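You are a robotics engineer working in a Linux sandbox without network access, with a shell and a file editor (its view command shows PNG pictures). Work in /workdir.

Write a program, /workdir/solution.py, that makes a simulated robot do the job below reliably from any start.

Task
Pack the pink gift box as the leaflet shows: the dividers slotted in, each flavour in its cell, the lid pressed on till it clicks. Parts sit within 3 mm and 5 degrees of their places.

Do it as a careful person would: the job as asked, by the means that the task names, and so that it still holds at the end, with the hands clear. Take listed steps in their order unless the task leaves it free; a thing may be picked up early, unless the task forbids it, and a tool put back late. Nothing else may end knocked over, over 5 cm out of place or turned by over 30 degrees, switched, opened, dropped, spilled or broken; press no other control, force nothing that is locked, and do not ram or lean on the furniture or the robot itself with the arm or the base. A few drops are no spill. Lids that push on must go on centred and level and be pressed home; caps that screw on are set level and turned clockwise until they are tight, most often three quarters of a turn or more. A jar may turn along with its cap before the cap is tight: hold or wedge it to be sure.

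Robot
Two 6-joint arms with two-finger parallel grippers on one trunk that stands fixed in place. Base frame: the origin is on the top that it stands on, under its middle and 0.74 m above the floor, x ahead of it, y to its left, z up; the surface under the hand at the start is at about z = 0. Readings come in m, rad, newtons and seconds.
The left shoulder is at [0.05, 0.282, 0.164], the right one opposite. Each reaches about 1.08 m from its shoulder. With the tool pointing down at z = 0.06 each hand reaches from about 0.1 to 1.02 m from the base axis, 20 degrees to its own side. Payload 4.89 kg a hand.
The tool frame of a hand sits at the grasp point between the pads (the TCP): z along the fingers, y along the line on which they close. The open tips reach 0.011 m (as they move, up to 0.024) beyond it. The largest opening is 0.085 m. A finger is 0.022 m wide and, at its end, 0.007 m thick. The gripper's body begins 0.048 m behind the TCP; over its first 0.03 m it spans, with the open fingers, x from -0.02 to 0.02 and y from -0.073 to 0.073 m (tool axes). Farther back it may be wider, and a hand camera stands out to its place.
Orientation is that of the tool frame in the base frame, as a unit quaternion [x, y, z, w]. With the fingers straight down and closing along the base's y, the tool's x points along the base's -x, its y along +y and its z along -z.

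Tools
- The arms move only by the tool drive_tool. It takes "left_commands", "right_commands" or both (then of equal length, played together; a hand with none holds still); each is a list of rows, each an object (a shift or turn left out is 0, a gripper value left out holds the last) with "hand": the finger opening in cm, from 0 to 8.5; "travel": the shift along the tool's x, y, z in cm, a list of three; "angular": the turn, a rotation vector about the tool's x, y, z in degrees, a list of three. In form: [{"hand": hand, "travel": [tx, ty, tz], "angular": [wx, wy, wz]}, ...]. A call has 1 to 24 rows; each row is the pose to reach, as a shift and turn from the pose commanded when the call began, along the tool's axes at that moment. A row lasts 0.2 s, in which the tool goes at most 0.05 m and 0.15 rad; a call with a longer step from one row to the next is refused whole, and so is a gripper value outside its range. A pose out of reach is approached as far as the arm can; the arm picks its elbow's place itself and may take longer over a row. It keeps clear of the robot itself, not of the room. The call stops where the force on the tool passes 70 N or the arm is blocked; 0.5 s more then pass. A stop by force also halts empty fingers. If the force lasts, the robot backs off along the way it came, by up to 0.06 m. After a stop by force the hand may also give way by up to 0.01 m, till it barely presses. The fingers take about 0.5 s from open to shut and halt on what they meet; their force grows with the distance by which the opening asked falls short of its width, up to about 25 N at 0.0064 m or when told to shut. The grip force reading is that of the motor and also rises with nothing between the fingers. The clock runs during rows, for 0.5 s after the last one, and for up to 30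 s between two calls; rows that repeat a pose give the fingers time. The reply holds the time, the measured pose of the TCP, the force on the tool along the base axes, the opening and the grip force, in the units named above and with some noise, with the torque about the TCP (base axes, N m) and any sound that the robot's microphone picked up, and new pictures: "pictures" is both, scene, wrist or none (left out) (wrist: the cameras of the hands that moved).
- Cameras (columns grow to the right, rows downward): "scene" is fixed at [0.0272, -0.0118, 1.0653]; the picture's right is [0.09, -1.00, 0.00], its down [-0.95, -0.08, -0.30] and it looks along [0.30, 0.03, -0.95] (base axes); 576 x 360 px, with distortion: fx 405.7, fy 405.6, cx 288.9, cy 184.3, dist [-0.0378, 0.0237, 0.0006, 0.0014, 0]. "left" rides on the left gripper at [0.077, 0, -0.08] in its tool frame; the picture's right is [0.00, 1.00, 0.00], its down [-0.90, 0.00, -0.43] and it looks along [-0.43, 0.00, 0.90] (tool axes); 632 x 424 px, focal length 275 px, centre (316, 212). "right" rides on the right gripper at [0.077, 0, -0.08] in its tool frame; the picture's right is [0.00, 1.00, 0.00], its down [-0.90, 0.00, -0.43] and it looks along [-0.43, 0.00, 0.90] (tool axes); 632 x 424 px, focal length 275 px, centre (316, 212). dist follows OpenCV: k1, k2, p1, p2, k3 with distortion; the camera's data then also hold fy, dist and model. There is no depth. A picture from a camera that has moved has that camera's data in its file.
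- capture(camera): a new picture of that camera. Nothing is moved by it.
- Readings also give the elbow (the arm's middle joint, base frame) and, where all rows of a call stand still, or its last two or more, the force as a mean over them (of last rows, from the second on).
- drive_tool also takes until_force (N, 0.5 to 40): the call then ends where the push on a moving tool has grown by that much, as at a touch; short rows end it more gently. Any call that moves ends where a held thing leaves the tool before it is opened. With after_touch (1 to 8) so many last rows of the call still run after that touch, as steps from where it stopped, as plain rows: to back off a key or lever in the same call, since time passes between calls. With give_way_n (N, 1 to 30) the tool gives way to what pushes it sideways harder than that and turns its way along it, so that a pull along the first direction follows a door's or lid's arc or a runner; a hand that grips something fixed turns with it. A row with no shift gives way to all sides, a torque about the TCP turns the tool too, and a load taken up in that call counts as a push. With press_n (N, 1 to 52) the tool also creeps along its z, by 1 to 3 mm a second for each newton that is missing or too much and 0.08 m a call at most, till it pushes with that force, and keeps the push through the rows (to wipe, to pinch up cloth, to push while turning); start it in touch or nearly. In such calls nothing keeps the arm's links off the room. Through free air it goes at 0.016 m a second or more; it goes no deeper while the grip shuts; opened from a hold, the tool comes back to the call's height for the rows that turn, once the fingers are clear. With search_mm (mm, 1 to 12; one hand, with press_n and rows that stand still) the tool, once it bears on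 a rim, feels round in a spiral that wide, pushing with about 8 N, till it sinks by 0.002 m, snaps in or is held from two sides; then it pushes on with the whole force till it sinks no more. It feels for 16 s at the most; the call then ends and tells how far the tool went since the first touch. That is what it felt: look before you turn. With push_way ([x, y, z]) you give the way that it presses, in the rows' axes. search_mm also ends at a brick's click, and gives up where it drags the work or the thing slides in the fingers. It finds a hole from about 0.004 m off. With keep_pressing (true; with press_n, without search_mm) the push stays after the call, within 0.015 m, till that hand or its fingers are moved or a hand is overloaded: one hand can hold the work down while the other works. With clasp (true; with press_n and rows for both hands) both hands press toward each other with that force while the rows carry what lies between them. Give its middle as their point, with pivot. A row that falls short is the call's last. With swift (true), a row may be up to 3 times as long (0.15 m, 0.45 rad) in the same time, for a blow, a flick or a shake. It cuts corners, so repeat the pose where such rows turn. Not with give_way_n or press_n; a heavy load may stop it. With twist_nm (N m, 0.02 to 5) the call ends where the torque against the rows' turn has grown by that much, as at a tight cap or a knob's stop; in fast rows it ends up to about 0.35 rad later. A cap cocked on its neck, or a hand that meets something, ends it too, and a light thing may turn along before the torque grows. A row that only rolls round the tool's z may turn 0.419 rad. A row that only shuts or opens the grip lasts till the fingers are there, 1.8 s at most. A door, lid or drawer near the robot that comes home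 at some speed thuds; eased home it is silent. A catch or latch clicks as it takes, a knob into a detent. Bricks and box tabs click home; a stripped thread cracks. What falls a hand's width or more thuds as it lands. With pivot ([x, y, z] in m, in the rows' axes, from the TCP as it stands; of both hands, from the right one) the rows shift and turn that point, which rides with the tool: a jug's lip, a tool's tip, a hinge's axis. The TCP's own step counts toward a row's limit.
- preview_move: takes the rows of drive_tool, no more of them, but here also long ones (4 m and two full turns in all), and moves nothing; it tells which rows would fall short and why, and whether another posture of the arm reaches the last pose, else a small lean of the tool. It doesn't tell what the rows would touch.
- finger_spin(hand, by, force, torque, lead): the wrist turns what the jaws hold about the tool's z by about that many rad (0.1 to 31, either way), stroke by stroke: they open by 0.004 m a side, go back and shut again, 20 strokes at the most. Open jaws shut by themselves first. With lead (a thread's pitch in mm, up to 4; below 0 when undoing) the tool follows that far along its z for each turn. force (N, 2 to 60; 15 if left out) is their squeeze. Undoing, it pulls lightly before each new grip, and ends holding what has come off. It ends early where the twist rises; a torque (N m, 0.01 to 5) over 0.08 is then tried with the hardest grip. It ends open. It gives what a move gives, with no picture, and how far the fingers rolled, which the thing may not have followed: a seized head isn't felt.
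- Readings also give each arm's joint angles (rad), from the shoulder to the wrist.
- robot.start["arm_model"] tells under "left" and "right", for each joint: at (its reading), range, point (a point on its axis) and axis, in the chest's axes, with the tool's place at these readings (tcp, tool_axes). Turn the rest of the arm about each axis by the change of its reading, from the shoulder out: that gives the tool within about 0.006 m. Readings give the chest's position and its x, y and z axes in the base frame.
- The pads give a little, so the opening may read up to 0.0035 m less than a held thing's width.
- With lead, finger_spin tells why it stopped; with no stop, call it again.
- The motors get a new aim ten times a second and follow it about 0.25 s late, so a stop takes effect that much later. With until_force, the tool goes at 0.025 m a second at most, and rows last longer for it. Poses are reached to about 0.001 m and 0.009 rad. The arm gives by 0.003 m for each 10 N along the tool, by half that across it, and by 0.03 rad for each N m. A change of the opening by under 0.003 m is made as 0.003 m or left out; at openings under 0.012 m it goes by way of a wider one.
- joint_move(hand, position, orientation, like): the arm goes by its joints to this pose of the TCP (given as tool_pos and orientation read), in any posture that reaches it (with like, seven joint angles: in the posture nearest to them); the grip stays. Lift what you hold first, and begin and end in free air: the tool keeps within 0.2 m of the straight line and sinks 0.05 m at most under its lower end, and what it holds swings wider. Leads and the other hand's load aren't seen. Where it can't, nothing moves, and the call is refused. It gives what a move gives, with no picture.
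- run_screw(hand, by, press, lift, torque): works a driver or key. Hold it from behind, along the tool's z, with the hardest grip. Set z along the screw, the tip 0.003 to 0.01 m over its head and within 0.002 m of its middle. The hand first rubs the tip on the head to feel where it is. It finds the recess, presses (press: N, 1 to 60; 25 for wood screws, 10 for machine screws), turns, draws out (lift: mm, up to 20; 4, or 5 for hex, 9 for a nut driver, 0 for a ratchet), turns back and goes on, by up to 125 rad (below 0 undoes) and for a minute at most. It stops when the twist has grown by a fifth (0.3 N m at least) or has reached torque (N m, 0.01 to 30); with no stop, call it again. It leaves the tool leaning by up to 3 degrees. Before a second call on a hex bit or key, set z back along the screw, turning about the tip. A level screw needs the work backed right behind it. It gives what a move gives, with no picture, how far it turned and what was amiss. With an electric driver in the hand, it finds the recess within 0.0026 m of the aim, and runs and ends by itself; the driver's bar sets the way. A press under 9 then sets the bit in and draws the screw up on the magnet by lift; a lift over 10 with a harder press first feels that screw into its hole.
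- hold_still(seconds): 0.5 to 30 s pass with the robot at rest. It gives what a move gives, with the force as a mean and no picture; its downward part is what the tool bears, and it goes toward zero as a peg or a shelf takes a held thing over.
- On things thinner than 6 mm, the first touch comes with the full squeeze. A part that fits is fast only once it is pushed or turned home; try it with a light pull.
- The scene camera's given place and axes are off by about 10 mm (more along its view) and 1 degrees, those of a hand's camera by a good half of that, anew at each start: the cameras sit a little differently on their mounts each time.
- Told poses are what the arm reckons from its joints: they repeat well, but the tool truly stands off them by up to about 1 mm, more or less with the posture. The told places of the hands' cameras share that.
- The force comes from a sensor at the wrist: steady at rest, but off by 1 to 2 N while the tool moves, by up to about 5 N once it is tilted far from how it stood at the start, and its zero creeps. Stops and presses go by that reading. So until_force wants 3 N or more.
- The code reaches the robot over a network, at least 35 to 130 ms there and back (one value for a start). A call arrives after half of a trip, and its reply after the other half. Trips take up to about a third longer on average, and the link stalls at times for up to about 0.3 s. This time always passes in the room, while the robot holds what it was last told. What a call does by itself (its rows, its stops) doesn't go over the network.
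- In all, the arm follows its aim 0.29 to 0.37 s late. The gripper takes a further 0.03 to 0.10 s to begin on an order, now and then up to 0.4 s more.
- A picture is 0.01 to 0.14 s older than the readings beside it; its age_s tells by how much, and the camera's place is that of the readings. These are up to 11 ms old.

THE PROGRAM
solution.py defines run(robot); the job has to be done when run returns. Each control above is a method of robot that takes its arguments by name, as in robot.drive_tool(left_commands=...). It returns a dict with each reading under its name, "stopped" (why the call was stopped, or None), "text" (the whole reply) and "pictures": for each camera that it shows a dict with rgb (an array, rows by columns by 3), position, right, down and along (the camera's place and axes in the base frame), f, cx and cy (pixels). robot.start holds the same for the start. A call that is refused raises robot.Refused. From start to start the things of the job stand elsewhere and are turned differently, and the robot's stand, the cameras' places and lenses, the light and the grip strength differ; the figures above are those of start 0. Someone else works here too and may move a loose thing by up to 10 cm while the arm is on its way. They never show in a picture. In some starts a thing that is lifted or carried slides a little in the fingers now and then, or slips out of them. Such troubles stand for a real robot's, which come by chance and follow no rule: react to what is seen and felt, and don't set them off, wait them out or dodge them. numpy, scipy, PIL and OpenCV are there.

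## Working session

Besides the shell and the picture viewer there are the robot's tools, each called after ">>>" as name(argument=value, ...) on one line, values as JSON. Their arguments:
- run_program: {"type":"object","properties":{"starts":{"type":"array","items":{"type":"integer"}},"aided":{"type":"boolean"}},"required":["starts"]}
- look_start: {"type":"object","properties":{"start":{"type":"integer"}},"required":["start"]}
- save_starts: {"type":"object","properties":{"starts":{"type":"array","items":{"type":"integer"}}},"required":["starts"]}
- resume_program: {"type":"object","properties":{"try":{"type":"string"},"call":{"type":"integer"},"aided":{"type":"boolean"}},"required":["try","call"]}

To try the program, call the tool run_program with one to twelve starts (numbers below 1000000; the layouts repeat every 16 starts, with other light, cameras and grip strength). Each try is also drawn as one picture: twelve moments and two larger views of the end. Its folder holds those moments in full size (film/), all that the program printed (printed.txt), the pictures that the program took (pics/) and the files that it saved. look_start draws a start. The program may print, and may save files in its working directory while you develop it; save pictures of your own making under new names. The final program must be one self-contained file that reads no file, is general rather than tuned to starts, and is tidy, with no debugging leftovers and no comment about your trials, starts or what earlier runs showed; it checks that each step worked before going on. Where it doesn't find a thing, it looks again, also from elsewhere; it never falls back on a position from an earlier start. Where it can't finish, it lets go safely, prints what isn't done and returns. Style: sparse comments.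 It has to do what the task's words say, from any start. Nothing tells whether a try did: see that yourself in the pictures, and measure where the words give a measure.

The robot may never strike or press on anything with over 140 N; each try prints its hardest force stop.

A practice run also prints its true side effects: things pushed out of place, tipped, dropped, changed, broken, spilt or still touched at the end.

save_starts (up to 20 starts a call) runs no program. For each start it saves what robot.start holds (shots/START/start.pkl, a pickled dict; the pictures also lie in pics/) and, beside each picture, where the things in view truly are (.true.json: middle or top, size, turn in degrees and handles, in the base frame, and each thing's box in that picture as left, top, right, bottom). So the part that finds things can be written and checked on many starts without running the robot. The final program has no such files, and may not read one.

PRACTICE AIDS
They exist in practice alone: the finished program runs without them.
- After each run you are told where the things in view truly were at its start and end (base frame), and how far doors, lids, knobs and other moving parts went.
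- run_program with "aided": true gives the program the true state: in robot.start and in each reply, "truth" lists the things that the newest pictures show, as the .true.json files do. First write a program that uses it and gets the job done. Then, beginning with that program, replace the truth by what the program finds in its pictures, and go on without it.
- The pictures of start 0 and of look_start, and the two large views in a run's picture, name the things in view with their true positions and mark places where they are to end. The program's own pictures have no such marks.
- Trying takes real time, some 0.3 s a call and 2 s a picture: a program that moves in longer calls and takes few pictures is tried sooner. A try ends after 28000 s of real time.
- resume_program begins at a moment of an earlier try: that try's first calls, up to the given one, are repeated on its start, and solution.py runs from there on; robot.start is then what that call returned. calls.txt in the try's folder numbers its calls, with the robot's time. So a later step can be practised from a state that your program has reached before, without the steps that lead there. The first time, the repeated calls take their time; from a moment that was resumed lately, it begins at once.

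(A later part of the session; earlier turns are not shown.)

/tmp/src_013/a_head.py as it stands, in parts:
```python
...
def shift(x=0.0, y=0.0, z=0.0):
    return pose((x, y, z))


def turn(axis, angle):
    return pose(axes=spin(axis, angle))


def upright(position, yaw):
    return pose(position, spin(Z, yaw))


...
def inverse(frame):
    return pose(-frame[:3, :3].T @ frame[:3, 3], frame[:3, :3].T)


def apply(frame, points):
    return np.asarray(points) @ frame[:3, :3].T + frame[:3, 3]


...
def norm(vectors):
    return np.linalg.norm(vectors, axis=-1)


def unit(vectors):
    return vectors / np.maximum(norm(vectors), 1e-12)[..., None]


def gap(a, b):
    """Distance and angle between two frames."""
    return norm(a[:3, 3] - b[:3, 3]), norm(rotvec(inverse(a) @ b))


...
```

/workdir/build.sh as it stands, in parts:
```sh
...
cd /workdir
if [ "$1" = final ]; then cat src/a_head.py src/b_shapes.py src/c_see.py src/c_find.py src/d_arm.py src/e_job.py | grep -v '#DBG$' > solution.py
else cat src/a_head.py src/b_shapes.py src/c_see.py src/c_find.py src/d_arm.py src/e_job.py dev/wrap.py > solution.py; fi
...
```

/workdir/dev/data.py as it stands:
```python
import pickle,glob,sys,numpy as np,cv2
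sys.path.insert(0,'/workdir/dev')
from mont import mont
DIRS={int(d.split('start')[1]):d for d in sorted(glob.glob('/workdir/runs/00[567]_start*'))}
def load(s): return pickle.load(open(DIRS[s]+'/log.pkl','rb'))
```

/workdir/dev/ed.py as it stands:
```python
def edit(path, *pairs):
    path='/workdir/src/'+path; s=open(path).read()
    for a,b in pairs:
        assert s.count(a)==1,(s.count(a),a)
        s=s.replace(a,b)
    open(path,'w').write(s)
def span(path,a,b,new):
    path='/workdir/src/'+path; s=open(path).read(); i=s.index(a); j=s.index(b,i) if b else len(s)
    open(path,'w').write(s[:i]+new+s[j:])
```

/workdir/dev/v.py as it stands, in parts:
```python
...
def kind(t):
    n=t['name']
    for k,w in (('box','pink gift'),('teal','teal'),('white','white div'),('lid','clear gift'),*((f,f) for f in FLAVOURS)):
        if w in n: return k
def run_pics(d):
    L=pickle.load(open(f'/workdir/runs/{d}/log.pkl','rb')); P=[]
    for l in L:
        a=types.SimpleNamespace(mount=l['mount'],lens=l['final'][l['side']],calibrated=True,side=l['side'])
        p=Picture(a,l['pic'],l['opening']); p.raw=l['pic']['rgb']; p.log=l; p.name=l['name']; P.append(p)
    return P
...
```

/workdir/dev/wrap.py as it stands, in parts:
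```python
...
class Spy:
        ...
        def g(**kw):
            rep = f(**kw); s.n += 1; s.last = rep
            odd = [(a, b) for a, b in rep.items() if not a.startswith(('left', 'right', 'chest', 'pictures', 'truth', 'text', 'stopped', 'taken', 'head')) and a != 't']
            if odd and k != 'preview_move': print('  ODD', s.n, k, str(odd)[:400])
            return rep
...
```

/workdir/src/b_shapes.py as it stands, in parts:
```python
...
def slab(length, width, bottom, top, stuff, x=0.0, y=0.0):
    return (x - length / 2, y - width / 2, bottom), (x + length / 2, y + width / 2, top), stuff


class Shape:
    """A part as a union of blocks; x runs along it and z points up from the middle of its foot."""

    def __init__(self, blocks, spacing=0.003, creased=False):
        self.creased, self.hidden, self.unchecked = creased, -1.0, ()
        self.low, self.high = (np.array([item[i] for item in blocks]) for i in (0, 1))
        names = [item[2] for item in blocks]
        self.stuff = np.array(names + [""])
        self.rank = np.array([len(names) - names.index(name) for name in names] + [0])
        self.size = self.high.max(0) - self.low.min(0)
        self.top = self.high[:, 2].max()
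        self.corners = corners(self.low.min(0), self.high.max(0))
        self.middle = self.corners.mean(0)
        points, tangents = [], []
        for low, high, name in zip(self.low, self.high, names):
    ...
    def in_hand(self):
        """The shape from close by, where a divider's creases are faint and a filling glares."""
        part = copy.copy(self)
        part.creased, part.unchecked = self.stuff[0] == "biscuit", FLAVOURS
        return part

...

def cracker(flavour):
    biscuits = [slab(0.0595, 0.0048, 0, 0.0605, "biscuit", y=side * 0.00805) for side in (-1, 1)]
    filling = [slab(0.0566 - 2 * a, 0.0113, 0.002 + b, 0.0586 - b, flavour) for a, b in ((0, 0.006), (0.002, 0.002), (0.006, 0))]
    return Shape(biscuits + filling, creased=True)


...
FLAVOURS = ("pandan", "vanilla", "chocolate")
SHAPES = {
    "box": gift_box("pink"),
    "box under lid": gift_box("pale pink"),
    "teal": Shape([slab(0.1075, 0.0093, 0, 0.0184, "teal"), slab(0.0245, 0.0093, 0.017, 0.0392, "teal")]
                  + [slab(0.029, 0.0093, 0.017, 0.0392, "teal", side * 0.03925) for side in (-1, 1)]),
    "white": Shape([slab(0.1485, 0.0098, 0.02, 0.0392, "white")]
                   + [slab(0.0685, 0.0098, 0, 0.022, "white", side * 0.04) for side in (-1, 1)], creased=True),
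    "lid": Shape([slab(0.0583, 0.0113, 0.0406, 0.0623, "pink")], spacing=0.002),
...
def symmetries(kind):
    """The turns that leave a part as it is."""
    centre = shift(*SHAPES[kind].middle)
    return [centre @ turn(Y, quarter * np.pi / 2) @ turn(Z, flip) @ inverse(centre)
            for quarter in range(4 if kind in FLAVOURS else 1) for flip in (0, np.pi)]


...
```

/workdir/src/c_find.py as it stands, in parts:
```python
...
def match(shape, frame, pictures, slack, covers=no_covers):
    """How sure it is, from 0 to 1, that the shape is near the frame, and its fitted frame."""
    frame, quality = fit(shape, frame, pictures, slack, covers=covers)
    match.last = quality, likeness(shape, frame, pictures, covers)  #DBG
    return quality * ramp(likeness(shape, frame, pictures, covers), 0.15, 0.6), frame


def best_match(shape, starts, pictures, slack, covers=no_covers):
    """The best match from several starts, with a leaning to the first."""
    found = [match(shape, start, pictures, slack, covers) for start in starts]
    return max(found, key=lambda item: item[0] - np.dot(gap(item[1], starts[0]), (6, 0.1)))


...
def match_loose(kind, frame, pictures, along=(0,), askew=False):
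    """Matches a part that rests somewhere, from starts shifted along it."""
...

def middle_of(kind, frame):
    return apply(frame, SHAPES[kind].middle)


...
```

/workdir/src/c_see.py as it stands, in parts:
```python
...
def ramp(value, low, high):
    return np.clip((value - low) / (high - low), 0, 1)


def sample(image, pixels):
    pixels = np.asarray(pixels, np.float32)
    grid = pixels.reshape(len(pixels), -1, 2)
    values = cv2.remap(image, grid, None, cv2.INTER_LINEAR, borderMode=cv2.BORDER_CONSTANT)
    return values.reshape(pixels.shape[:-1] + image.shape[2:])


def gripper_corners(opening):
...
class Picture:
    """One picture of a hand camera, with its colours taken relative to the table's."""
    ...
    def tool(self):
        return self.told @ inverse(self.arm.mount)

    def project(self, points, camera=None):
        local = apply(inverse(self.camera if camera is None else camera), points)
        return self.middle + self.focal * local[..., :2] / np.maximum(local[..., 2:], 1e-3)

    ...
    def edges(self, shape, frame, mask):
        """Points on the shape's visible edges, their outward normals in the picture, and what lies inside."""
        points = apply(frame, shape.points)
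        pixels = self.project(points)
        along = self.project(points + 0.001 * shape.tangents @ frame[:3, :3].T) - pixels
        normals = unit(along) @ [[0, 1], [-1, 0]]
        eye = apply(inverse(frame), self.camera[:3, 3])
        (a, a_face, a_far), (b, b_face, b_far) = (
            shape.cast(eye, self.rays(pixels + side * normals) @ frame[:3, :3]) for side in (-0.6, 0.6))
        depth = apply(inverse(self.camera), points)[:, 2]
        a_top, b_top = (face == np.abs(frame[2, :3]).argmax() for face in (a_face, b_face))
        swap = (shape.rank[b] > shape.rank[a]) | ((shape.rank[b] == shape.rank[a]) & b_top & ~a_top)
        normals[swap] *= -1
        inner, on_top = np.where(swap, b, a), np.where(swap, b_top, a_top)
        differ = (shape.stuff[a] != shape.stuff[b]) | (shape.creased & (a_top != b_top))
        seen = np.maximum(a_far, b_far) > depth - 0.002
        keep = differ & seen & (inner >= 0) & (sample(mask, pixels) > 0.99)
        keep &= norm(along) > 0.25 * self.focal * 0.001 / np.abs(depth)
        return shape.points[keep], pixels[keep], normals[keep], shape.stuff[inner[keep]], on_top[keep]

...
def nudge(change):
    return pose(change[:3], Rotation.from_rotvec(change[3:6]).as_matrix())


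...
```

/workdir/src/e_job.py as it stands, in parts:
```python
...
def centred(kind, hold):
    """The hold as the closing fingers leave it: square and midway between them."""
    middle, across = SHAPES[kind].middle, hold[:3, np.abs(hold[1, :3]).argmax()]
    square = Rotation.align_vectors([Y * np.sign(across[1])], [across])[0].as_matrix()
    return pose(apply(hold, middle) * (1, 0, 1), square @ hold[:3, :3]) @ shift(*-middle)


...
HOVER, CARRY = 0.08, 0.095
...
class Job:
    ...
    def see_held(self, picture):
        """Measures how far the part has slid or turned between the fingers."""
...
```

View /tmp/a.png

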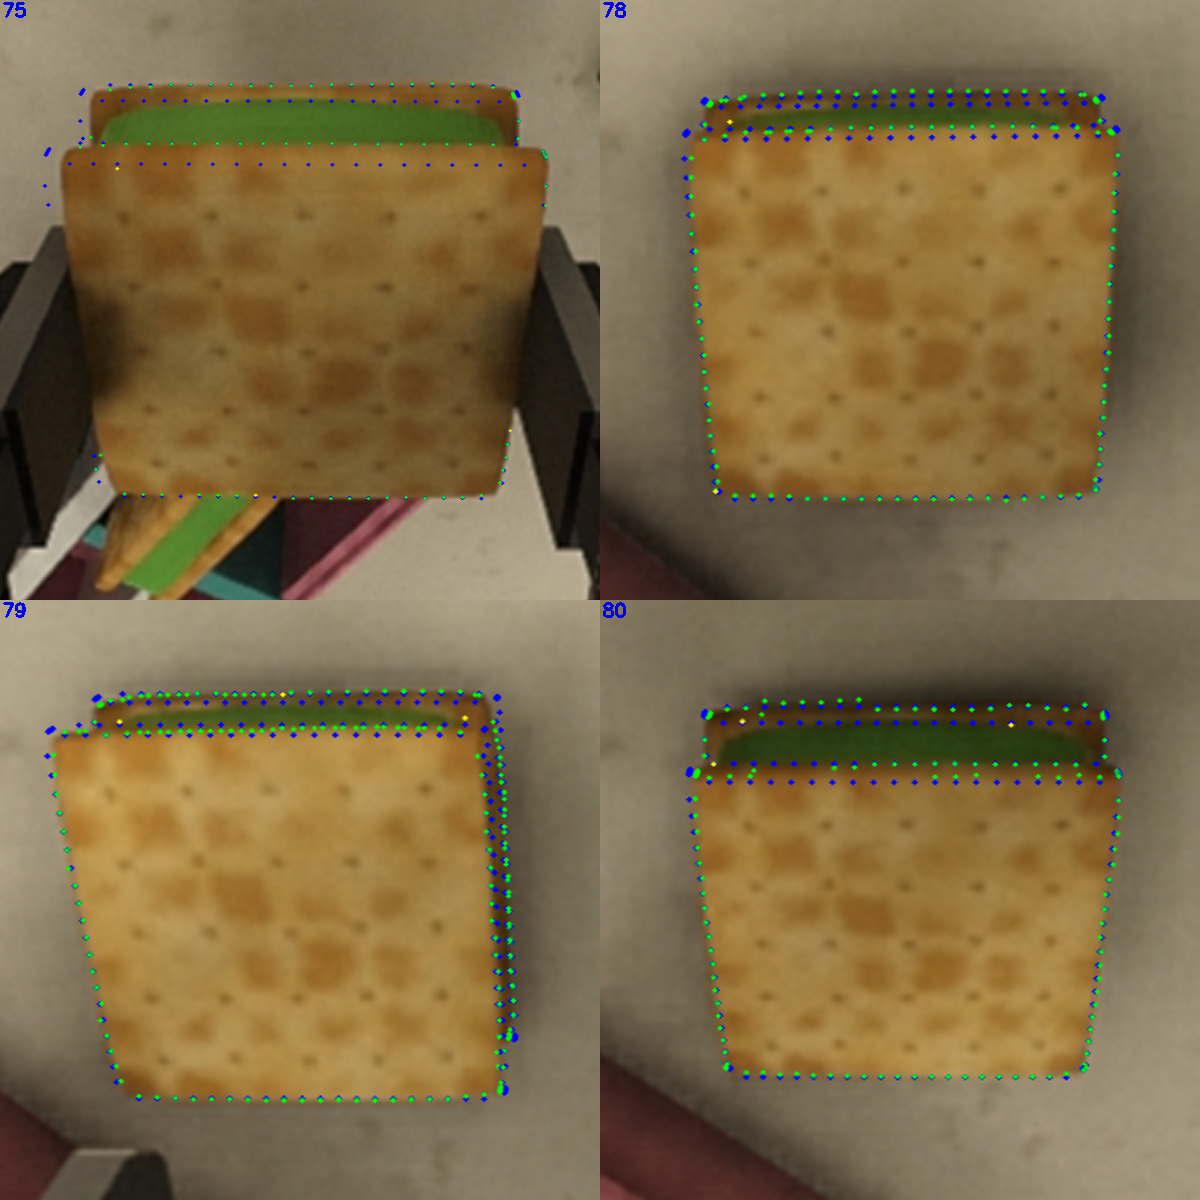

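```bash
cd /workdir && python - <<'E'
import sys; sys.path.insert(0,'dev')
from ed import *
edit('b_shapes.py',
('''    """A part as a union of blocks; x runs along it and z points up from the middle of its foot."""

    def __init__(self, blocks, spacing=0.003, creased=False):''','''    """A part as a union of blocks; x runs along it and z points up from the middle of its foot.

    creased lists the axes whose faces stand out from their neighbours when they are uppermost.
    """

    def __init__(self, blocks, spacing=0.003, creased=()):'''),
('''part.creased, part.unchecked = self.stuff[0] == "biscuit", FLAVOURS''','''part.creased, part.unchecked = self.creased * int(self.stuff[0] == "biscuit"), FLAVOURS'''),
("return Shape(biscuits + filling, creased=True)","return Shape(biscuits + filling, creased=(0, 2))"),
("for side in (-1, 1)], creased=True)","for side in (-1, 1)], creased=(0, 1, 2))"))
edit('c_see.py',
("""        a_top, b_top = (face == np.abs(frame[2, :3]).argmax() for face in (a_face, b_face))
""","""        uppermost = np.abs(frame[2, :3]).argmax()
        a_top, b_top = a_face == uppermost, b_face == uppermost
"""),
("(shape.creased & (a_top != b_top))","((uppermost in shape.creased) & (a_top != b_top))"))
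E
cd dev; cat > mk21.py <<'E'
from v import *
out=[]
for d in sorted(glob.glob('/workdir/runs/020_start*')):
    P=run_pics(d.split('/')[-1]); seen={}
    for i,p in enumerate(P[:-1]):
        if p.name not in('fetch','hand_over'): continue
        tgt=(p.tool@shift(z=HOVER+0.02 if p.name=='fetch' else 0.02))[:3,3]
        T=[t for t in p.log['truth'] if kind(t) in FLAVOURS]
        if not T: continue
        t=min(T,key=lambda t:norm(t['centre']-tgt))
        if abs(t['tilt']-90)<20 or norm(t['centre']-tgt)>0.12: continue
        key=(tuple(t['centre']),p.name); seen[key]=seen.get(key,0)+1
        if seen[key]>3: continue
        Q=[p]+([P[i+1]] if P[i+1].name=='side_view' else [])
        out.append(dict(run=d.split('/')[-1],i=i,t=t,name=p.name,logs=[{k:q.log[k] for k in('pic','opening','mount','final','side','held','aims')} for q in Q]))
        print(d[-7:],i,p.name,len(Q),kind(t),t['centre'],t['tilt'],t['foot_top_z'])
    del P
pickle.dump(out,open('lying.pkl','wb'))
E
python mk21.py
```

```text
_start1 144 fetch 2 vanilla [0.474, 0.272, 0.011] 0 [0.0, 0.021]
_start1 146 fetch 2 vanilla [0.474, 0.272, 0.011] 0 [0.0, 0.021]
_start1 148 fetch 2 vanilla [0.474, 0.272, 0.011] 0 [0.0, 0.021]
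_start1 152 hand_over 1 vanilla [0.475, 0.272, 0.106] 0 [0.095, 0.117]
_start1 153 hand_over 2 vanilla [0.275, 0.148, 0.162] 47 [0.132, 0.192]
_start1 155 fetch 2 vanilla [0.243, -0.044, 0.011] 0 [0.0, 0.021]
_start1 157 fetch 2 vanilla [0.243, -0.044, 0.011] 0 [0.0, 0.021]
_start1 159 fetch 2 vanilla [0.243, -0.044, 0.011] 0 [0.0, 0.021]
_start1 279 hand_over 1 vanilla [0.244, -0.046, 0.106] 0 [0.095, 0.117]
_start1 280 hand_over 2 vanilla [0.281, -0.129, 0.16] 44 [0.13, 0.189]
_start1 282 fetch 2 vanilla [0.237, -0.036, 0.011] 0 [0.0, 0.021]
_start1 284 fetch 2 vanilla [0.237, -0.036, 0.011] 0 [0.0, 0.021]
_start1 286 fetch 2 vanilla [0.237, -0.036, 0.011] 0 [0.0, 0.021]
start12 60 fetch 2 pandan [0.295, 0.204, 0.04] 64 [0.0, 0.08]
start12 65 fetch 2 pandan [0.29, 0.193, 0.016] 171 [0.0, 0.032]
start12 67 hand_over 1 pandan [0.289, 0.192, 0.11] 170 [0.094, 0.126]
start12 68 hand_over 2 pandan [0.278, -0.135, 0.163] 142 [0.136, 0.191]
start12 73 fetch 2 pandan [0.352, -0.081, 0.01] 180 [-0.001, 0.021]
start12 75 hand_over 1 pandan [0.353, -0.081, 0.105] 180 [0.094, 0.116]
start12 76 hand_over 2 pandan [0.279, -0.129, 0.161] 137 [0.132, 0.189]
start12 78 fetch 2 pandan [0.337, -0.076, 0.01] 179 [-0.001, 0.021]
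start12 80 fetch 2 pandan [0.337, -0.076, 0.01] 179 [-0.001, 0.021]
start12 82 fetch 2 pandan [0.337, -0.076, 0.01] 179 [-0.001, 0.021]
start12 289 hand_over 1 pandan [0.338, -0.076, 0.105] 179 [0.094, 0.116]
start12 290 hand_over 2 pandan [0.28, -0.128, 0.161] 137 [0.132, 0.19]
start15 63 fetch 2 pandan [0.296, 0.257, 0.035] 180 [0.024, 0.046]
start15 65 fetch 2 pandan [0.296, 0.257, 0.035] 180 [0.024, 0.046]
start15 67 fetch 1 pandan [0.296, 0.257, 0.035] 180 [0.024, 0.046]
start15 137 fetch 2 pandan [0.29, 0.285, 0.035] 180 [0.024, 0.046]
start15 139 fetch 2 pandan [0.29, 0.285, 0.035] 180 [0.024, 0.046]
start15 141 fetch 2 pandan [0.29, 0.285, 0.035] 180 [0.024, 0.046]
start15 151 hand_over 1 pandan [0.295, 0.286, 0.112] 180 [0.101, 0.122]
start15 152 hand_over 2 pandan [0.275, -0.148, 0.153] 143 [0.123, 0.183]
start15 154 fetch 2 pandan [0.159, 0.058, 0.011] 180 [0.0, 0.022]
start15 156 hand_over 1 pandan [0.159, 0.058, 0.106] 180 [0.095, 0.117]
start15 157 hand_over 2 pandan [0.274, -0.147, 0.162] 135 [0.133, 0.191]
start15 189 hand_over 1 pandan [0.399, 0.004, 0.106] 180 [0.095, 0.117]
start15 190 hand_over 2 pandan [0.272, -0.147, 0.162] 135 [0.132, 0.191]
start15 242 hand_over 1 pandan [0.399, 0.004, 0.106] 180 [0.095, 0.117]
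start15 243 hand_over 2 pandan [0.275, -0.146, 0.16] 135 [0.13, 0.189]
start15 245 fetch 2 pandan [0.4, -0.005, 0.011] 180 [0.0, 0.022]
start15 247 fetch 2 pandan [0.4, -0.005, 0.011] 180 [0.0, 0.022]
start15 249 fetch 2 pandan [0.4, -0.005, 0.011] 180 [0.0, 0.022]
start15 283 hand_over 1 pandan [0.4, -0.005, 0.106] 180 [0.095, 0.117]
start15 284 hand_over 2 pandan [0.273, -0.147, 0.162] 135 [0.133, 0.191]
start15 287 fetch 1 pandan [0.157, 0.127, 0.011] 180 [0.0, 0.021]
start15 291 fetch 2 pandan [0.157, 0.127, 0.011] 180 [0.0, 0.021]
start15 293 fetch 2 pandan [0.157, 0.127, 0.011] 180 [0.0, 0.021]
start15 297 hand_over 1 pandan [0.158, 0.129, 0.105] 180 [0.094, 0.116]
start15 298 hand_over 2 pandan [0.28, -0.129, 0.16] 138 [0.132, 0.189]
start15 300 fetch 2 pandan [0.4, 0.005, 0.011] 180 [0.0, 0.021]
start15 302 fetch 2 pandan [0.4, 0.005, 0.011] 180 [0.0, 0.021]
start15 304 fetch 2 pandan [0.4, 0.005, 0.011] 180 [0.0, 0.021]
start15 310 hand_over 1 pandan [0.402, 0.004, 0.105] 180 [0.095, 0.116]
start15 311 hand_over 2 pandan [0.281, -0.127, 0.159] 135 [0.129, 0.19]
_start6 63 fetch 2 pandan [0.311, 0.118, 0.035] 0 [0.024, 0.046]
_start6 65 fetch 2 pandan [0.311, 0.118, 0.035] 0 [0.024, 0.046]
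_start6 70 fetch 2 pandan [0.284, 0.112, 0.035] 0 [0.024, 0.046]
_start6 72 fetch 2 pandan [0.284, 0.112, 0.035] 0 [0.024, 0.046]
_start6 77 fetch 2 pandan [0.284, 0.112, 0.035] 0 [0.024, 0.046]
_start6 93 hand_over 1 pandan [0.284, 0.112, 0.108] 0 [0.097, 0.118]
_start6 94 hand_over 2 pandan [0.336, 0.146, 0.16] 46 [0.13, 0.189]
_start6 96 fetch 2 pandan [0.18, -0.073, 0.011] 0 [0.0, 0.022]
_start6 98 fetch 2 pandan [0.18, -0.073, 0.011] 0 [0.0, 0.022]
_start6 100 fetch 2 pandan [0.18, -0.073, 0.011] 0 [0.0, 0.022]
_start6 102 hand_over 1 pandan [0.181, -0.073, 0.106] 0 [0.095, 0.116]
_start6 103 hand_over 2 pandan [0.283, 0.147, 0.16] 43 [0.131, 0.189]
_start6 121 fetch 2 vanilla [0.262, 0.233, 0.035] 180 [0.024, 0.046]
_start6 126 fetch 2 vanilla [0.239, 0.232, 0.035] 180 [0.024, 0.046]
_start6 128 hand_over 1 vanilla [0.238, 0.234, 0.109] 180 [0.098, 0.12]
_start6 129 hand_over 2 vanilla [0.274, 0.13, 0.155] 133 [0.123, 0.187]
```

```bash
cd /workdir/dev && cat > k21.py <<'E'
from v import *
import sys
def load_cases():
    out=pickle.load(open('lying.pkl','rb'))
    for c in out:
        c['Q']=[]
        for l in c['logs']:
            a=types.SimpleNamespace(mount=l['mount'],lens=l['final'][l['side']],calibrated=True,side=l['side'])
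            p=Picture(a,l['pic'],l['opening']); p.raw=l['pic']['rgb']; p.log=l; c['Q'].append(p)
        t=c['t']; c['k']=kind(t); c['c']=np.array(t['centre']); c['tilt']=min(t['tilt'],180-t['tilt'])
        c['F']=upright(t['centre'],np.radians(t['yaw']))@turn(X,np.pi/2)@shift(*-SHAPES[c['k']].middle)
    return out
def err(c,f): return norm(middle_of(c['k'],f)-c['c'])*1000, np.degrees(np.arccos(min(1,abs(f[2,1]))))-c['tilt']
def about(k,f,change): m=shift(*SHAPES[k].middle); return f@m@nudge(np.array(change,float))@inverse(m)
if __name__=='__main__':
  for c in load_cases():
    if c['name']!='fetch' or c['tilt']>30: continue
    s=''
    for ch in ([0,0,0,0,0,0],[0,.004,.003,.25,0,0],[0,-.004,.003,-.25,0,0],[.003,.004,0,0,0.1,.25],[.003,-.004,0,0,0,-.25]):
        sure,f=match_loose(c['k'],about(c['k'],c['F'],ch),c['Q'],(0,0.007,-0.007),askew=True)
        s+=' | %.2f %2.0f %3.0f'%(sure,*err(c,f))
    print(c['run'][9:],c['i'],c['k'][:4],len(c['Q']),c['tilt'],c['t']['foot_top_z'][0],s)
E
python k21.py
```

```text
1 144 vani 2 0 0.0  | 0.74  2   2 | 0.73 10  22 | 0.75  2   2 | 0.75  2   2 | 0.75  2   1
1 146 vani 2 0 0.0  | 0.88  2   3 | 0.92  6   9 | 0.89  6  10 | 0.89  2   3 | 0.87  4   7
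1 148 vani 2 0 0.0  | 0.77  3   4 | 0.62  9  15 | 0.79  3   5 | 0.79  2   3 | 0.80  5   7
1 155 vani 2 0 0.0  | 0.78  2   4 | 0.61 12  20 | 0.80 10  15 | 0.79  2   4 | 0.66  8  12
1 157 vani 2 0 0.0  | 0.85  1   1 | 0.61 12  18 | 0.80  1   3 | 0.85  1   1 | 0.78  1   3
1 159 vani 2 0 0.0  | 0.83  2   3 | 0.59 12  20 | 0.76 14  18 | 0.82  2   3 | 0.74  3   6
1 282 vani 2 0 0.0  | 0.82  2   3 | 0.63 12  22 | 0.72  7  14 | 0.83  2   3 | 0.74  4   6
1 284 vani 2 0 0.0  | 0.83  1   1 | 0.55 12  18 | 0.82  1   1 | 0.81  1   2 | 0.83  1   1
1 286 vani 2 0 0.0  | 0.85  2   3 | 0.59 12  20 | 0.76  6  13 | 0.85  1   3 | 0.65  5   9
12 65 pand 2 9 0.0  | 0.71  2   0 | 0.72  1   1 | 0.48  3  -0 | 0.66  4   6 | 0.72  2   0
12 73 pand 2 0 -0.001  | 0.79  1   1 | 0.80  1   1 | 0.71  6   8 | 0.77  8  12 | 0.81  1   1
12 78 pand 2 1 -0.001  | 0.84  1  -0 | 0.84  1  -0 | 0.68  6   8 | 0.80  9  14 | 0.85  1  -0
12 80 pand 2 1 -0.001  | 0.91  2   0 | 0.89  2   1 | 0.80  3   1 | 0.90  2   1 | 0.90  2   1
12 82 pand 2 1 -0.001  | 0.89  1  -0 | 0.87  1  -0 | 0.72 13  17 | 0.80  9  15 | 0.88  1  -0
15 63 pand 2 0 0.024  | 0.53  2   6 | 0.52  3   4 | 0.54  2   7 | 0.43  4  12 | 0.65 20  16
15 65 pand 2 0 0.024  | 0.38  1   3 | 0.38  2   3 | 0.38  1   4 | 0.31  6  17 | 0.38  1   1
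15 67 pand 1 0 0.024  | 0.40  6   4 | 0.34  6  13 | 0.27  3  13 | 0.41  2   1 | 0.42  1   1
15 137 pand 2 0 0.024  | 0.71  1   3 | 0.56  5  20 | 0.76 15  15 | 0.66  2   6 | 0.70  1   3
15 139 pand 2 0 0.024  | 0.70  2   3 | 0.59  8  21 | 0.50  1   3 | 0.70  2   3 | 0.38  1  11
15 141 pand 2 0 0.024  | 0.86  1   3 | 0.84  3  11 | 0.77  2  15 | 0.87  3  10 | 0.86  1   3
15 154 pand 2 0 0.0  | 0.83  2   2 | 0.61 12  20 | 0.79 10  15 | 0.83  2   2 | 0.83  2   2
15 245 pand 2 0 0.0  | 0.78  1   1 | 0.75  2   3 | 0.74 14  18 | 0.66  8  13 | 0.78  1   2
15 247 pand 2 0 0.0  | 0.93  1   2 | 0.84 10  21 | 0.93  2   2 | 0.92  2   3 | 0.93  1   2
15 249 pand 2 0 0.0  | 0.78  2   1 | 0.79  2   2 | 0.68  8  12 | 0.79  3   6 | 0.78  2   2
15 287 pand 1 0 0.0  | 0.84  2   3 | 0.65 12  22 | 0.87 10  14 | 0.85  6  11 | 0.83  4   6
15 291 pand 2 0 0.0  | 0.76  3   5 | 0.59  7   9 | 0.75  5   9 | 0.76 10  16 | 0.76  3   6
15 293 pand 2 0 0.0  | 0.81  2   3 | 0.85  5  10 | 0.74  6   8 | 0.77 10  15 | 0.85  4   7
15 300 pand 2 0 0.0  | 0.81  3   5 | 0.76  1   2 | 0.82  4   6 | 0.79 10  15 | 0.81  4   6
15 302 pand 2 0 0.0  | 0.96  1   1 | 0.91  2   4 | 0.97  1   1 | 0.96  2   4 | 0.96  1   1
15 304 pand 2 0 0.0  | 0.77  8  13 | 0.74  8  13 | 0.78  4   6 | 0.80 10  16 | 0.76  4   6
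6 63 pand 2 0 0.024  | 0.64  2   3 | 0.72 12  28 | 0.66  2   3 | 0.66  1   4 | 0.64  2   3
6 65 pand 2 0 0.024  | 0.61  4   2 | 0.64  4  16 | 0.65  5   3 | 0.53  6  11 | 0.56  1   3
6 70 pand 2 0 0.024  | 0.54  2   2 | 0.52  3   1 | 0.46  8  11 | 0.53  2   2 | 0.53  2   2
6 72 pand 2 0 0.024  | 0.53  2   4 | 0.52  3   3 | 0.53  2   4 | 0.52  2   4 | 0.39  1   2
6 77 pand 2 0 0.024  | 0.55  2   2 | 0.51  3   1 | 0.53  2   3 | 0.54  2   3 | 0.55  2   2
6 96 pand 2 0 0.0  | 0.82  3   4 | 0.83  9  17 | 0.82  3   4 | 0.84  3   4 | 0.79  2   3
6 98 pand 2 0 0.0  | 0.79  1   0 | 0.65  6  13 | 0.79  1   1 | 0.79  1   1 | 0.80  7  12
6 100 pand 2 0 0.0  | 0.72  1   0 | 0.67  4   7 | 0.72  0   1 | 0.71  0   0 | 0.75 11  18
6 121 vani 2 0 0.024  | 0.61  1   2 | 0.61  1   2 | 0.61  1   1 | 0.61  1   2 | 0.61  2   2
6 126 vani 2 0 0.024  | 0.66 12  13 | 0.67 11  14 | 0.62  3   4 | 0.70  3  18 | 0.64  2   3
```

```bash
cd /workdir && python - <<'E'
import sys; sys.path.insert(0,'dev')
from ed import *
edit('c_find.py',
("""def middle_of(kind, frame):""",'''def match_face(kind, frame, pictures):
    """Matches a lying cracker, in the plane where the mottling of its upper face agrees between two pictures."""
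    shape, steps = SHAPES[kind], np.linspace(-0.018, 0.018, 24)
    face = shift(*shape.middle + np.sign(frame[2, 1]) * shape.size[1] / 2 * Y)
    grid = np.stack(np.broadcast_arrays(steps, 0.0, steps[:, None]), -1)
    mottling = [picture.rgb[..., 1] - cv2.GaussianBlur(picture.rgb[..., 1], (0, 0), 6) for picture in pictures]

    def plane(change):
        return frame @ face @ nudge(np.array([0, change[0], 0, change[1], 0, change[2]]))

    def agreement(change):
        first, second = (sample(image, picture.project(apply(plane(change), grid))).ravel()
                         for image, picture in zip(mottling, pictures))
        return unit(first - first.mean()) @ unit(second - second.mean())

    best = max(itertools.product(np.linspace(-0.02, 0.02, 17), *[np.linspace(-0.4, 0.4, 5)] * 2), key=agreement)
    for scale in 0.6 ** np.arange(7):
        best = max(best + scale * np.array(list(itertools.product((0, -1, 1), repeat=3))) * (0.0015, 0.12, 0.12), key=agreement)
    match_face.last = agreement(best)  #DBG
    starts = [plane(best) @ shift(x, 0, z) @ inverse(face) for x, z in itertools.product((0, -0.008, 0.008), repeat=2)]
    sure, fitted = best_match(shape, starts, pictures, (0.01, 0, 0.01, 0, 0.1, 0))
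    return sure * ramp(agreement(best), 0.4, 0.7), fitted


def middle_of(kind, frame):'''))
E
cd dev; cat > k22.py <<'E'
from k21 import *
for c in load_cases():
    if c['name']!='fetch' or c['tilt']>30 or len(c['Q'])<2: continue
    s=''; t0=time.time()
    for ch in ([0,0,0,0,0,0],[0,.008,.006,.25,0,0],[0,-.008,.006,-.25,0,0],[.006,.008,0,0,0.1,.25],[-.006,-.008,0,0,0,-.25]):
        sure,f=match_face(c['k'],about(c['k'],c['F'],ch),c['Q'])
        s+=' | %.2f %.2f %2.0f %2.0f'%(sure,match_face.last,*err(c,f))
    print(c['run'][9:],c['i'],c['k'][:4],c['tilt'],c['t']['foot_top_z'][0],s,'%.1fs'%((time.time()-t0)/5))
E
python k22.py
```

```text
1 144 vani 0 0.0  | 0.60 0.97  1  2 | 0.60 0.97  1  0 | 0.60 0.97  1  0 | 0.60 0.96  1  1 | 0.58 0.97  1  1 0.3s
1 146 vani 0 0.0  | 0.86 0.98  1  0 | 0.85 0.98  1  1 | 0.85 0.98  1  0 | 0.86 0.98  1  1 | 0.85 0.98  1  0 0.3s
1 148 vani 0 0.0  | 0.80 0.97  1  0 | 0.86 0.97  1  1 | 0.85 0.97  2  1 | 0.86 0.97  1  1 | 0.81 0.97  2  1 0.3s
1 155 vani 0 0.0  | 0.59 0.96  2  2 | 0.76 0.95  2  3 | 0.64 0.96  2  1 | 0.67 0.96  2  1 | 0.60 0.96  2  1 0.3s
1 157 vani 0 0.0  | 0.82 0.96  1  1 | 0.84 0.96  1  0 | 0.81 0.96  2  2 | 0.82 0.95  1  1 | 0.82 0.96  1  1 0.3s
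1 159 vani 0 0.0  | 0.64 0.97  1  1 | 0.64 0.95  1  1 | 0.64 0.97  2  1 | 0.72 0.96  1  1 | 0.63 0.97  1  1 0.3s
1 282 vani 0 0.0  | 0.66 0.96  1  1 | 0.64 0.95  1  1 | 0.65 0.96  1  1 | 0.69 0.95  1  1 | 0.66 0.96  1  0 0.3s
1 284 vani 0 0.0  | 0.80 0.97  1  1 | 0.84 0.97  1  1 | 0.75 0.97  1  1 | 0.73 0.96  1  1 | 0.81 0.97  1  1 0.3s
1 286 vani 0 0.0  | 0.67 0.97  1  1 | 0.66 0.95  1  0 | 0.67 0.97  1  1 | 0.75 0.96  1  1 | 0.63 0.97  1  1 0.3s
12 65 pand 9 0.0  | 0.68 0.96  1 -0 | 0.66 0.96  2 -1 | 0.53 0.96  2 -2 | 0.67 0.96  1  0 | 0.65 0.96  2 -1 0.3s
12 73 pand 0 -0.001  | 0.80 0.97  1  1 | 0.78 0.97  1  1 | 0.78 0.97  1  0 | 0.79 0.97  1  1 | 0.75 0.97  1  1 0.3s
12 78 pand 1 -0.001  | 0.71 0.96  1  0 | 0.66 0.96  1  0 | 0.72 0.96  1  0 | 0.74 0.96  1 -0 | 0.75 0.96  1 -1 0.3s
12 80 pand 1 -0.001  | 0.75 0.97  2  0 | 0.80 0.97  1 -0 | 0.73 0.97  2  1 | 0.86 0.97  1  0 | 0.75 0.97  2  1 0.3s
12 82 pand 1 -0.001  | 0.79 0.97  1 -1 | 0.80 0.97  1 -0 | 0.81 0.97  1 -0 | 0.76 0.97  0  0 | 0.80 0.98  1 -1 0.3s
15 63 pand 0 0.024  | 0.38 0.95  2  0 | 0.40 0.93  1  1 | 0.40 0.95  2  0 | 0.37 0.95  2  0 | 0.40 0.95  2  0 0.3s
15 65 pand 0 0.024  | 0.36 0.88  2  1 | 0.34 0.90  2  2 | 0.00 0.97 26 54 | 0.35 0.86  2  1 | 0.35 0.88  2  1 0.3s
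15 137 pand 0 0.024  | 0.68 0.99  2  0 | 0.64 0.98  2  1 | 0.67 0.99  2  1 | 0.65 0.98  2  1 | 0.68 0.99  2  0 0.3s
15 139 pand 0 0.024  | 0.49 0.99  2  0 | 0.52 0.99  1  1 | 0.49 0.99  2  0 | 0.50 0.99  2  0 | 0.49 0.99  2  0 0.3s
15 141 pand 0 0.024  | 0.82 0.96  1  0 | 0.83 0.97  1  1 | 0.82 0.96  1  0 | 0.84 0.96  1  1 | 0.83 0.97  1  0 0.3s
15 154 pand 0 0.0  | 0.77 0.97  2  0 | 0.80 0.96  1  1 | 0.76 0.97  2  0 | 0.78 0.97  2  1 | 0.70 0.97  1  1 0.3s
15 245 pand 0 0.0  | 0.70 0.96  1  1 | 0.71 0.96  1  0 | 0.71 0.96  1  1 | 0.71 0.96  1  1 | 0.71 0.96  1  1 0.3s
15 247 pand 0 0.0  | 0.88 0.97  2  0 | 0.87 0.96  2  1 | 0.88 0.97  2  1 | 0.87 0.98  2  0 | 0.88 0.97  2  1 0.3s
15 249 pand 0 0.0  | 0.65 0.96  1  1 | 0.66 0.95  1  1 | 0.63 0.96  1  1 | 0.73 0.96  1  1 | 0.68 0.96  1  1 0.3s
15 291 pand 0 0.0  | 0.71 0.97  2  1 | 0.69 0.96  2  2 | 0.68 0.97  2  0 | 0.70 0.96  2  0 | 0.70 0.97  2  0 0.3s
15 293 pand 0 0.0  | 0.83 0.98  1  1 | 0.83 0.98  1  0 | 0.81 0.98  1  1 | 0.83 0.98  1  0 | 0.81 0.98  1  1 0.3s
15 300 pand 0 0.0  | 0.73 0.98  2  1 | 0.72 0.98  2  1 | 0.72 0.98  2  1 | 0.74 0.98  2  1 | 0.73 0.98  2  1 0.3s
15 302 pand 0 0.0  | 0.95 0.96  1  1 | 0.96 0.96  1  0 | 0.96 0.96  1  1 | 0.97 0.97  1  0 | 0.94 0.97  1  1 0.3s
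15 304 pand 0 0.0  | 0.68 0.99  1  0 | 0.64 0.99  1  0 | 0.68 0.99  1  0 | 0.71 0.98  1  1 | 0.71 0.99  1  1 0.3s
6 63 pand 0 0.024  | 0.50 0.95  2  0 | 0.53 0.95  2  1 | 0.46 0.94  2  1 | 0.50 0.93  2  1 | 0.53 0.95  2  1 0.3s
6 65 pand 0 0.024  | 0.56 0.92  2  1 | 0.52 0.94  1  0 | 0.57 0.92  1  1 | 0.52 0.90  2  0 | 0.55 0.91  2  1 0.3s
6 70 pand 0 0.024  | 0.44 0.95  2  1 | 0.36 0.89  3  7 | 0.50 0.95  2  1 | 0.49 0.93  2  1 | 0.44 0.95  2  1 0.3s
6 72 pand 0 0.024  | 0.48 0.95  2  2 | 0.32 0.90  4 10 | 0.48 0.94  2  3 | 0.40 0.94  2  0 | 0.49 0.95  2  3 0.3s
6 77 pand 0 0.024  | 0.50 0.96  2  1 | 0.35 0.91  3  9 | 0.54 0.96  2  1 | 0.46 0.95  2  1 | 0.48 0.96  2  1 0.3s
6 96 pand 0 0.0  | 0.68 0.96  1  1 | 0.66 0.96  1  1 | 0.64 0.96  1  1 | 0.68 0.95  1  1 | 0.68 0.96  1  0 0.3s
6 98 pand 0 0.0  | 0.80 0.96  1  1 | 0.80 0.96  1  1 | 0.83 0.96  1  1 | 0.78 0.97  1  1 | 0.76 0.96  1  0 0.3s
6 100 pand 0 0.0  | 0.64 0.96  1  0 | 0.62 0.96  1  1 | 0.64 0.96  1  0 | 0.57 0.95  2  1 | 0.57 0.96  1  1 0.3s
6 121 vani 0 0.024  | 0.51 0.98  1  1 | 0.48 0.98  1  1 | 0.56 0.98  1  1 | 0.51 0.98  1  1 | 0.54 0.98  1  1 0.3s
6 126 vani 0 0.024  | 0.62 0.98  4  1 | 0.62 0.97  1  1 | 0.60 0.98  4  0 | 0.61 0.98  1  1 | 0.60 0.98  4  0 0.3s
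```

```bash
cd /workdir && python - <<'E'
import sys; sys.path.insert(0,'dev')
from ed import *
edit('b_shapes.py',
("""def cracker(flavour):
    biscuits = [slab(0.0595, 0.0048, 0, 0.0605, "biscuit", y=side * 0.00805) for side in (-1, 1)]
""","""def biscuit(side):
    return slab(0.0595, 0.0048, 0, 0.0605, "biscuit", y=side * 0.00805)


def cracker(flavour):
"""),
("Shape(biscuits + filling,","Shape([biscuit(-1), biscuit(1)] + filling,"),
('''self.creased * int(self.stuff[0] == "biscuit"), FLAVOURS''','''self.creased if self.stuff[0] == "biscuit" else (), FLAVOURS'''))
edit('c_find.py',
("def match_face(kind, frame, pictures):","def match_face(frame, pictures):"),
("""    shape, steps = SHAPES[kind], np.linspace(-0.018, 0.018, 24)
    face = shift(*shape.middle + np.sign(frame[2, 1]) * shape.size[1] / 2 * Y)
""","""    side, steps = np.sign(frame[2, 1]), np.linspace(-0.018, 0.018, 24)
    shape = Shape([biscuit(side)])
    face = shift(*shape.middle + side * shape.size[1] / 2 * Y)
"""))
E
cd dev; sed -i "s/match_face(c\['k'\],/match_face(/" k22.py; python k22.py | awk 'NR%2==1'
```

```text
1 144 vani 0 0.0  | 0.59 0.97  0  2 | 0.62 0.97  0  0 | 0.61 0.97  1  0 | 0.64 0.96  0  1 | 0.61 0.97  1  1 0.2s
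1 148 vani 0 0.0  | 0.85 0.97  1  0 | 0.86 0.97  1  1 | 0.85 0.97  1  1 | 0.85 0.97  1  1 | 0.85 0.97  1  1 0.2s
1 157 vani 0 0.0  | 0.78 0.96  1  1 | 0.81 0.96  1  0 | 0.79 0.96  2  2 | 0.75 0.95  1  1 | 0.79 0.96  1  1 0.2s
1 282 vani 0 0.0  | 0.67 0.96  5  1 | 0.66 0.95  1  1 | 0.65 0.96  2  1 | 0.70 0.95  2  1 | 0.66 0.96  2  0 0.2s
1 286 vani 0 0.0  | 0.66 0.97  1  1 | 0.65 0.95  1  0 | 0.68 0.97  5  1 | 0.70 0.96  1  1 | 0.68 0.97  5  1 0.2s
12 73 pand 0 -0.001  | 0.83 0.97  1  1 | 0.82 0.97  1  1 | 0.82 0.97  1  0 | 0.82 0.97  1  1 | 0.78 0.97  1  1 0.2s
12 80 pand 1 -0.001  | 0.68 0.97  2  0 | 0.79 0.97  1 -0 | 0.67 0.97  2  1 | 0.86 0.97  1  0 | 0.65 0.97  2  1 0.2s
15 63 pand 0 0.024  | 0.47 0.95  2  0 | 0.46 0.93  3  1 | 0.51 0.95  2  0 | 0.50 0.95  1  0 | 0.49 0.95  2  0 0.2s
15 137 pand 0 0.024  | 0.72 0.99  2  0 | 0.74 0.98  2  1 | 0.73 0.99  2  1 | 0.72 0.98  2  1 | 0.73 0.99  2  0 0.2s
15 141 pand 0 0.024  | 0.90 0.96  1  0 | 0.90 0.97  1  1 | 0.90 0.96  1  0 | 0.91 0.96  1  1 | 0.91 0.97  1  0 0.2s
15 245 pand 0 0.0  | 0.71 0.96  1  1 | 0.75 0.96  1  0 | 0.74 0.96  1  1 | 0.73 0.96  1  1 | 0.74 0.96  1  1 0.2s
15 249 pand 0 0.0  | 0.63 0.96  2  1 | 0.62 0.95  3  1 | 0.61 0.96  2  1 | 0.72 0.96  2  1 | 0.68 0.96  2  1 0.2s
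15 293 pand 0 0.0  | 0.73 0.98  1  1 | 0.78 0.98  1  0 | 0.72 0.98  0  1 | 0.82 0.98  1  0 | 0.73 0.98  1  1 0.2s
15 302 pand 0 0.0  | 0.94 0.96  1  1 | 0.95 0.96  1  0 | 0.95 0.96  1  1 | 0.96 0.97  1  0 | 0.93 0.97  1  1 0.2s
6 63 pand 0 0.024  | 0.49 0.95  4  0 | 0.52 0.95  3  1 | 0.50 0.94  4  1 | 0.48 0.93  1  1 | 0.50 0.95  3  1 0.2s
6 70 pand 0 0.024  | 0.56 0.95  1  1 | 0.42 0.89  3  7 | 0.58 0.95  1  1 | 0.57 0.93  1  1 | 0.56 0.95  1  1 0.2s
6 77 pand 0 0.024  | 0.62 0.96  1  1 | 0.41 0.91  2  9 | 0.66 0.96  1  1 | 0.61 0.95  1  1 | 0.61 0.96  1  1 0.2s
6 98 pand 0 0.0  | 0.73 0.96  1  1 | 0.74 0.96  1  1 | 0.78 0.96  1  1 | 0.76 0.97  1  1 | 0.74 0.96  1  0 0.2s
6 121 vani 0 0.024  | 0.63 0.98  1  1 | 0.60 0.98  1  1 | 0.69 0.98  1  1 | 0.63 0.98  1  1 | 0.68 0.98  1  1 0.2s
```

```bash
cd /workdir/dev; cat > k23.py <<'E'
from k21 import *
import v
C=[c for c in load_cases() if c['name']=='fetch' and c['tilt']<30 and len(c['Q'])==2][::2]
for l,w,t in ((0.0595,0.0605,0.0048),(0.0595,0.0595,0.0048),(0.0585,0.0585,0.0048),(0.0578,0.0578,0.0048),(0.0585,0.0585,0.003),(0.0585,0.0595,0.0048),(0.0595,0.0585,0.0048)):
    v.biscuit=lambda side:slab(l,t,0.03025-w/2,0.03025+w/2,'biscuit',y=side*(0.01045-t/2))
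    R=[]
    for c in C:
        for ch in ([0,0,0,0,0,0],[0,.008,.006,.25,0,0]):
            sure,f=match_face(about(c['k'],c['F'],ch),c['Q']); R.append((sure,*err(c,f)))
    R=np.array(R); print(l,w,t,R.mean(0),'min',R[:,0].min().round(2),'max',R.max(0))
E
python k23.py
```

```text
0.0595 0.0605 0.0048 [0.69 1.62 1.08] min 0.41 max [0.95 4.68 9.27]
0.0595 0.0595 0.0048 [0.75 1.45 1.08] min 0.42 max [0.95 3.19 9.27]
0.0585 0.0585 0.0048 [0.64 1.43 1.08] min 0.41 max [0.76 3.42 9.27]
0.0578 0.0578 0.0048 [0.59 1.74 1.08] min 0.37 max [0.72 3.95 9.27]
0.0585 0.0585 0.003 [0.63 1.77 1.08] min 0.34 max [0.78 8.4  9.27]
0.0585 0.0595 0.0048 [0.7  1.37 1.08] min 0.39 max [0.93 3.42 9.27]
0.0595 0.0585 0.0048 [0.7  1.51 1.08] min 0.41 max [0.9  3.45 9.27]
```

```bash
cd /workdir && python - <<'E'
import sys; sys.path.insert(0,'dev')
from ed import *
edit('b_shapes.py',('slab(0.0595, 0.0048, 0, 0.0605, "biscuit"','slab(0.0595, 0.0048, 0.001, 0.0605, "biscuit"'))
E
cd dev; cat > k24.py <<'E'
from k21 import *
C=[c for c in load_cases() if c['name']=='hand_over']
for a,b in zip(C[::2],C[1::2]):
    p=a['Q'][0]; k=a['k']; hold0=p.log['held'][1]
    # a hold as an exact close look would give it
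    true=a['F']
    if a['tilt']>5: true=max((about(k,a['F']@s,[0,0,0,x,0,z]) for s in [np.eye(4)] for x,z in ((.17,0),(-.17,0),(0,.17),(0,-.17))),key=lambda f:match_loose(k,f,[p])[0])
    same=min(symmetries(k),key=lambda s:gap(true@s,p.tool@hold0)[1])
    hold=centred(k,inverse(p.tool)@true@same)
    j=Job.__new__(Job); j.held=(k,shift(z=-0.005)@hold); j.arm=types.SimpleNamespace()
    import io,contextlib
    with contextlib.redirect_stdout(io.StringIO()) as o:
        try: j.see_held(p)
        except Trouble: pass
    s=' '.join(l.split()[1] for l in o.getvalue().strip().split('\n'))
    f=p.tool@j.held[1]
    s+=' err %.0f %.0f'%err(a,f)
    Q=b['Q']; g=Q[0].log['aims'][Q[0].log['side']=='right']
    fingers=[apply(g,solid) for solid in gripper_corners(0.06)]
    for h in (j.held[1],hold):
        fr=g@h
        sure,seen=best_match(SHAPES[k],[shift(*g[:3,2]*sl)@fr for sl in (0,0.006)],Q,(0.003,0.004,0.003,0.03,0.02,0.03),lambda _:fingers)
        s+=' | start %.0f %.0f -> %.2f (%.2f %.2f) %.0f %.0f'%(*err(b,fr),sure,*match.last,*err(b,seen))
    if len(Q)>1:
        sure,seen=match_face(fr,Q); s+=' | face %.2f %.2f %.0f %.0f'%(sure,match_face.last,*err(b,seen))
    print(a['run'][9:],a['i'],k[:4],s)
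E
python k24.py
```

```text
1 152 vani 0.73 err 3 2 | start 2 1 -> 0.68 (0.68 0.94) 2 -0 | start 0 -0 -> 0.68 (0.68 0.93) 2 -0 | face 0.66 0.89 1 1
1 279 vani 0.78 err 2 1 | start 1 1 -> 0.73 (0.73 0.87) 3 -0 | start 2 -0 -> 0.74 (0.74 0.87) 3 -1 | face 0.51 0.88 2 3
12 67 pand 0.91 err 3 -1 | start 3 1 -> 0.64 (0.30 0.63) 2 1 | start 2 1 -> 0.64 (0.54 0.92) 1 1 | face 0.59 0.91 1 -0
12 75 pand 0.84 err 2 1 | start 2 1 -> 0.69 (0.69 0.90) 2 2 | start 1 1 -> 0.69 (0.69 0.90) 2 2 | face 0.51 0.88 2 2
12 289 pand 0.89 err 2 -0 | start 1 1 -> 0.55 (0.56 0.84) 2 2 | start 2 1 -> 0.53 (0.53 0.82) 2 2 | face 0.07 0.83 13 15
15 151 pand 0.26 0.34 err 5 9 | start 6 -0 -> 0.53 (0.49 0.88) 1 -0 | start 2 -0 -> 0.49 (0.46 0.88) 1 -0 | face 0.67 0.89 1 1
15 156 pand 0.78 err 2 1 | start 3 0 -> 0.75 (0.75 0.90) 2 -0 | start 1 -0 -> 0.75 (0.75 0.89) 2 -0 | face 0.00 0.78 23 17
15 189 pand 0.76 err 1 1 | start 3 1 -> 0.73 (0.72 0.86) 1 0 | start 3 -0 -> 0.74 (0.74 0.85) 1 0 | face 0.00 0.82 21 16
15 242 pand 0.74 err 2 2 | start 5 -1 -> 0.69 (0.19 0.50) 2 1 | start 3 -1 -> 0.71 (0.71 0.90) 1 0 | face 0.00 0.80 24 16
15 283 pand 0.75 err 2 1 | start 3 1 -> 0.71 (0.15 0.57) 1 1 | start 2 -0 -> 0.72 (0.72 0.88) 1 1 | face 0.62 0.89 1 2
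15 297 pand 0.79 err 4 2 | start 2 2 -> 0.75 (0.75 0.94) 2 1 | start 4 1 -> 0.76 (0.76 0.94) 2 1 | face 0.67 0.87 2 1
15 310 pand 0.48 0.61 err 7 27 | start 6 26 -> 0.35 (0.35 0.59) 15 26 | start 2 -1 -> 0.84 (0.84 0.92) 2 -0 | face 0.55 0.85 2 0
6 93 pand 0.62 err 1 1 | start 1 1 -> 0.76 (0.76 0.86) 2 -0 | start 1 -0 -> 0.76 (0.76 0.86) 2 -0 | face 0.50 0.87 4 -2
6 102 pand 0.82 err 2 1 | start 4 1 -> 0.60 (0.23 0.66) 1 1 | start 3 0 -> 0.58 (0.35 0.69) 1 1 | face 0.05 0.77 27 9
6 128 vani 0.36 0.58 err 10 27 | start 9 26 -> 0.31 (0.31 0.65) 11 27 | start 2 -0 -> 0.75 (0.75 0.95) 2 -1 | face 0.51 0.86 1 3
```

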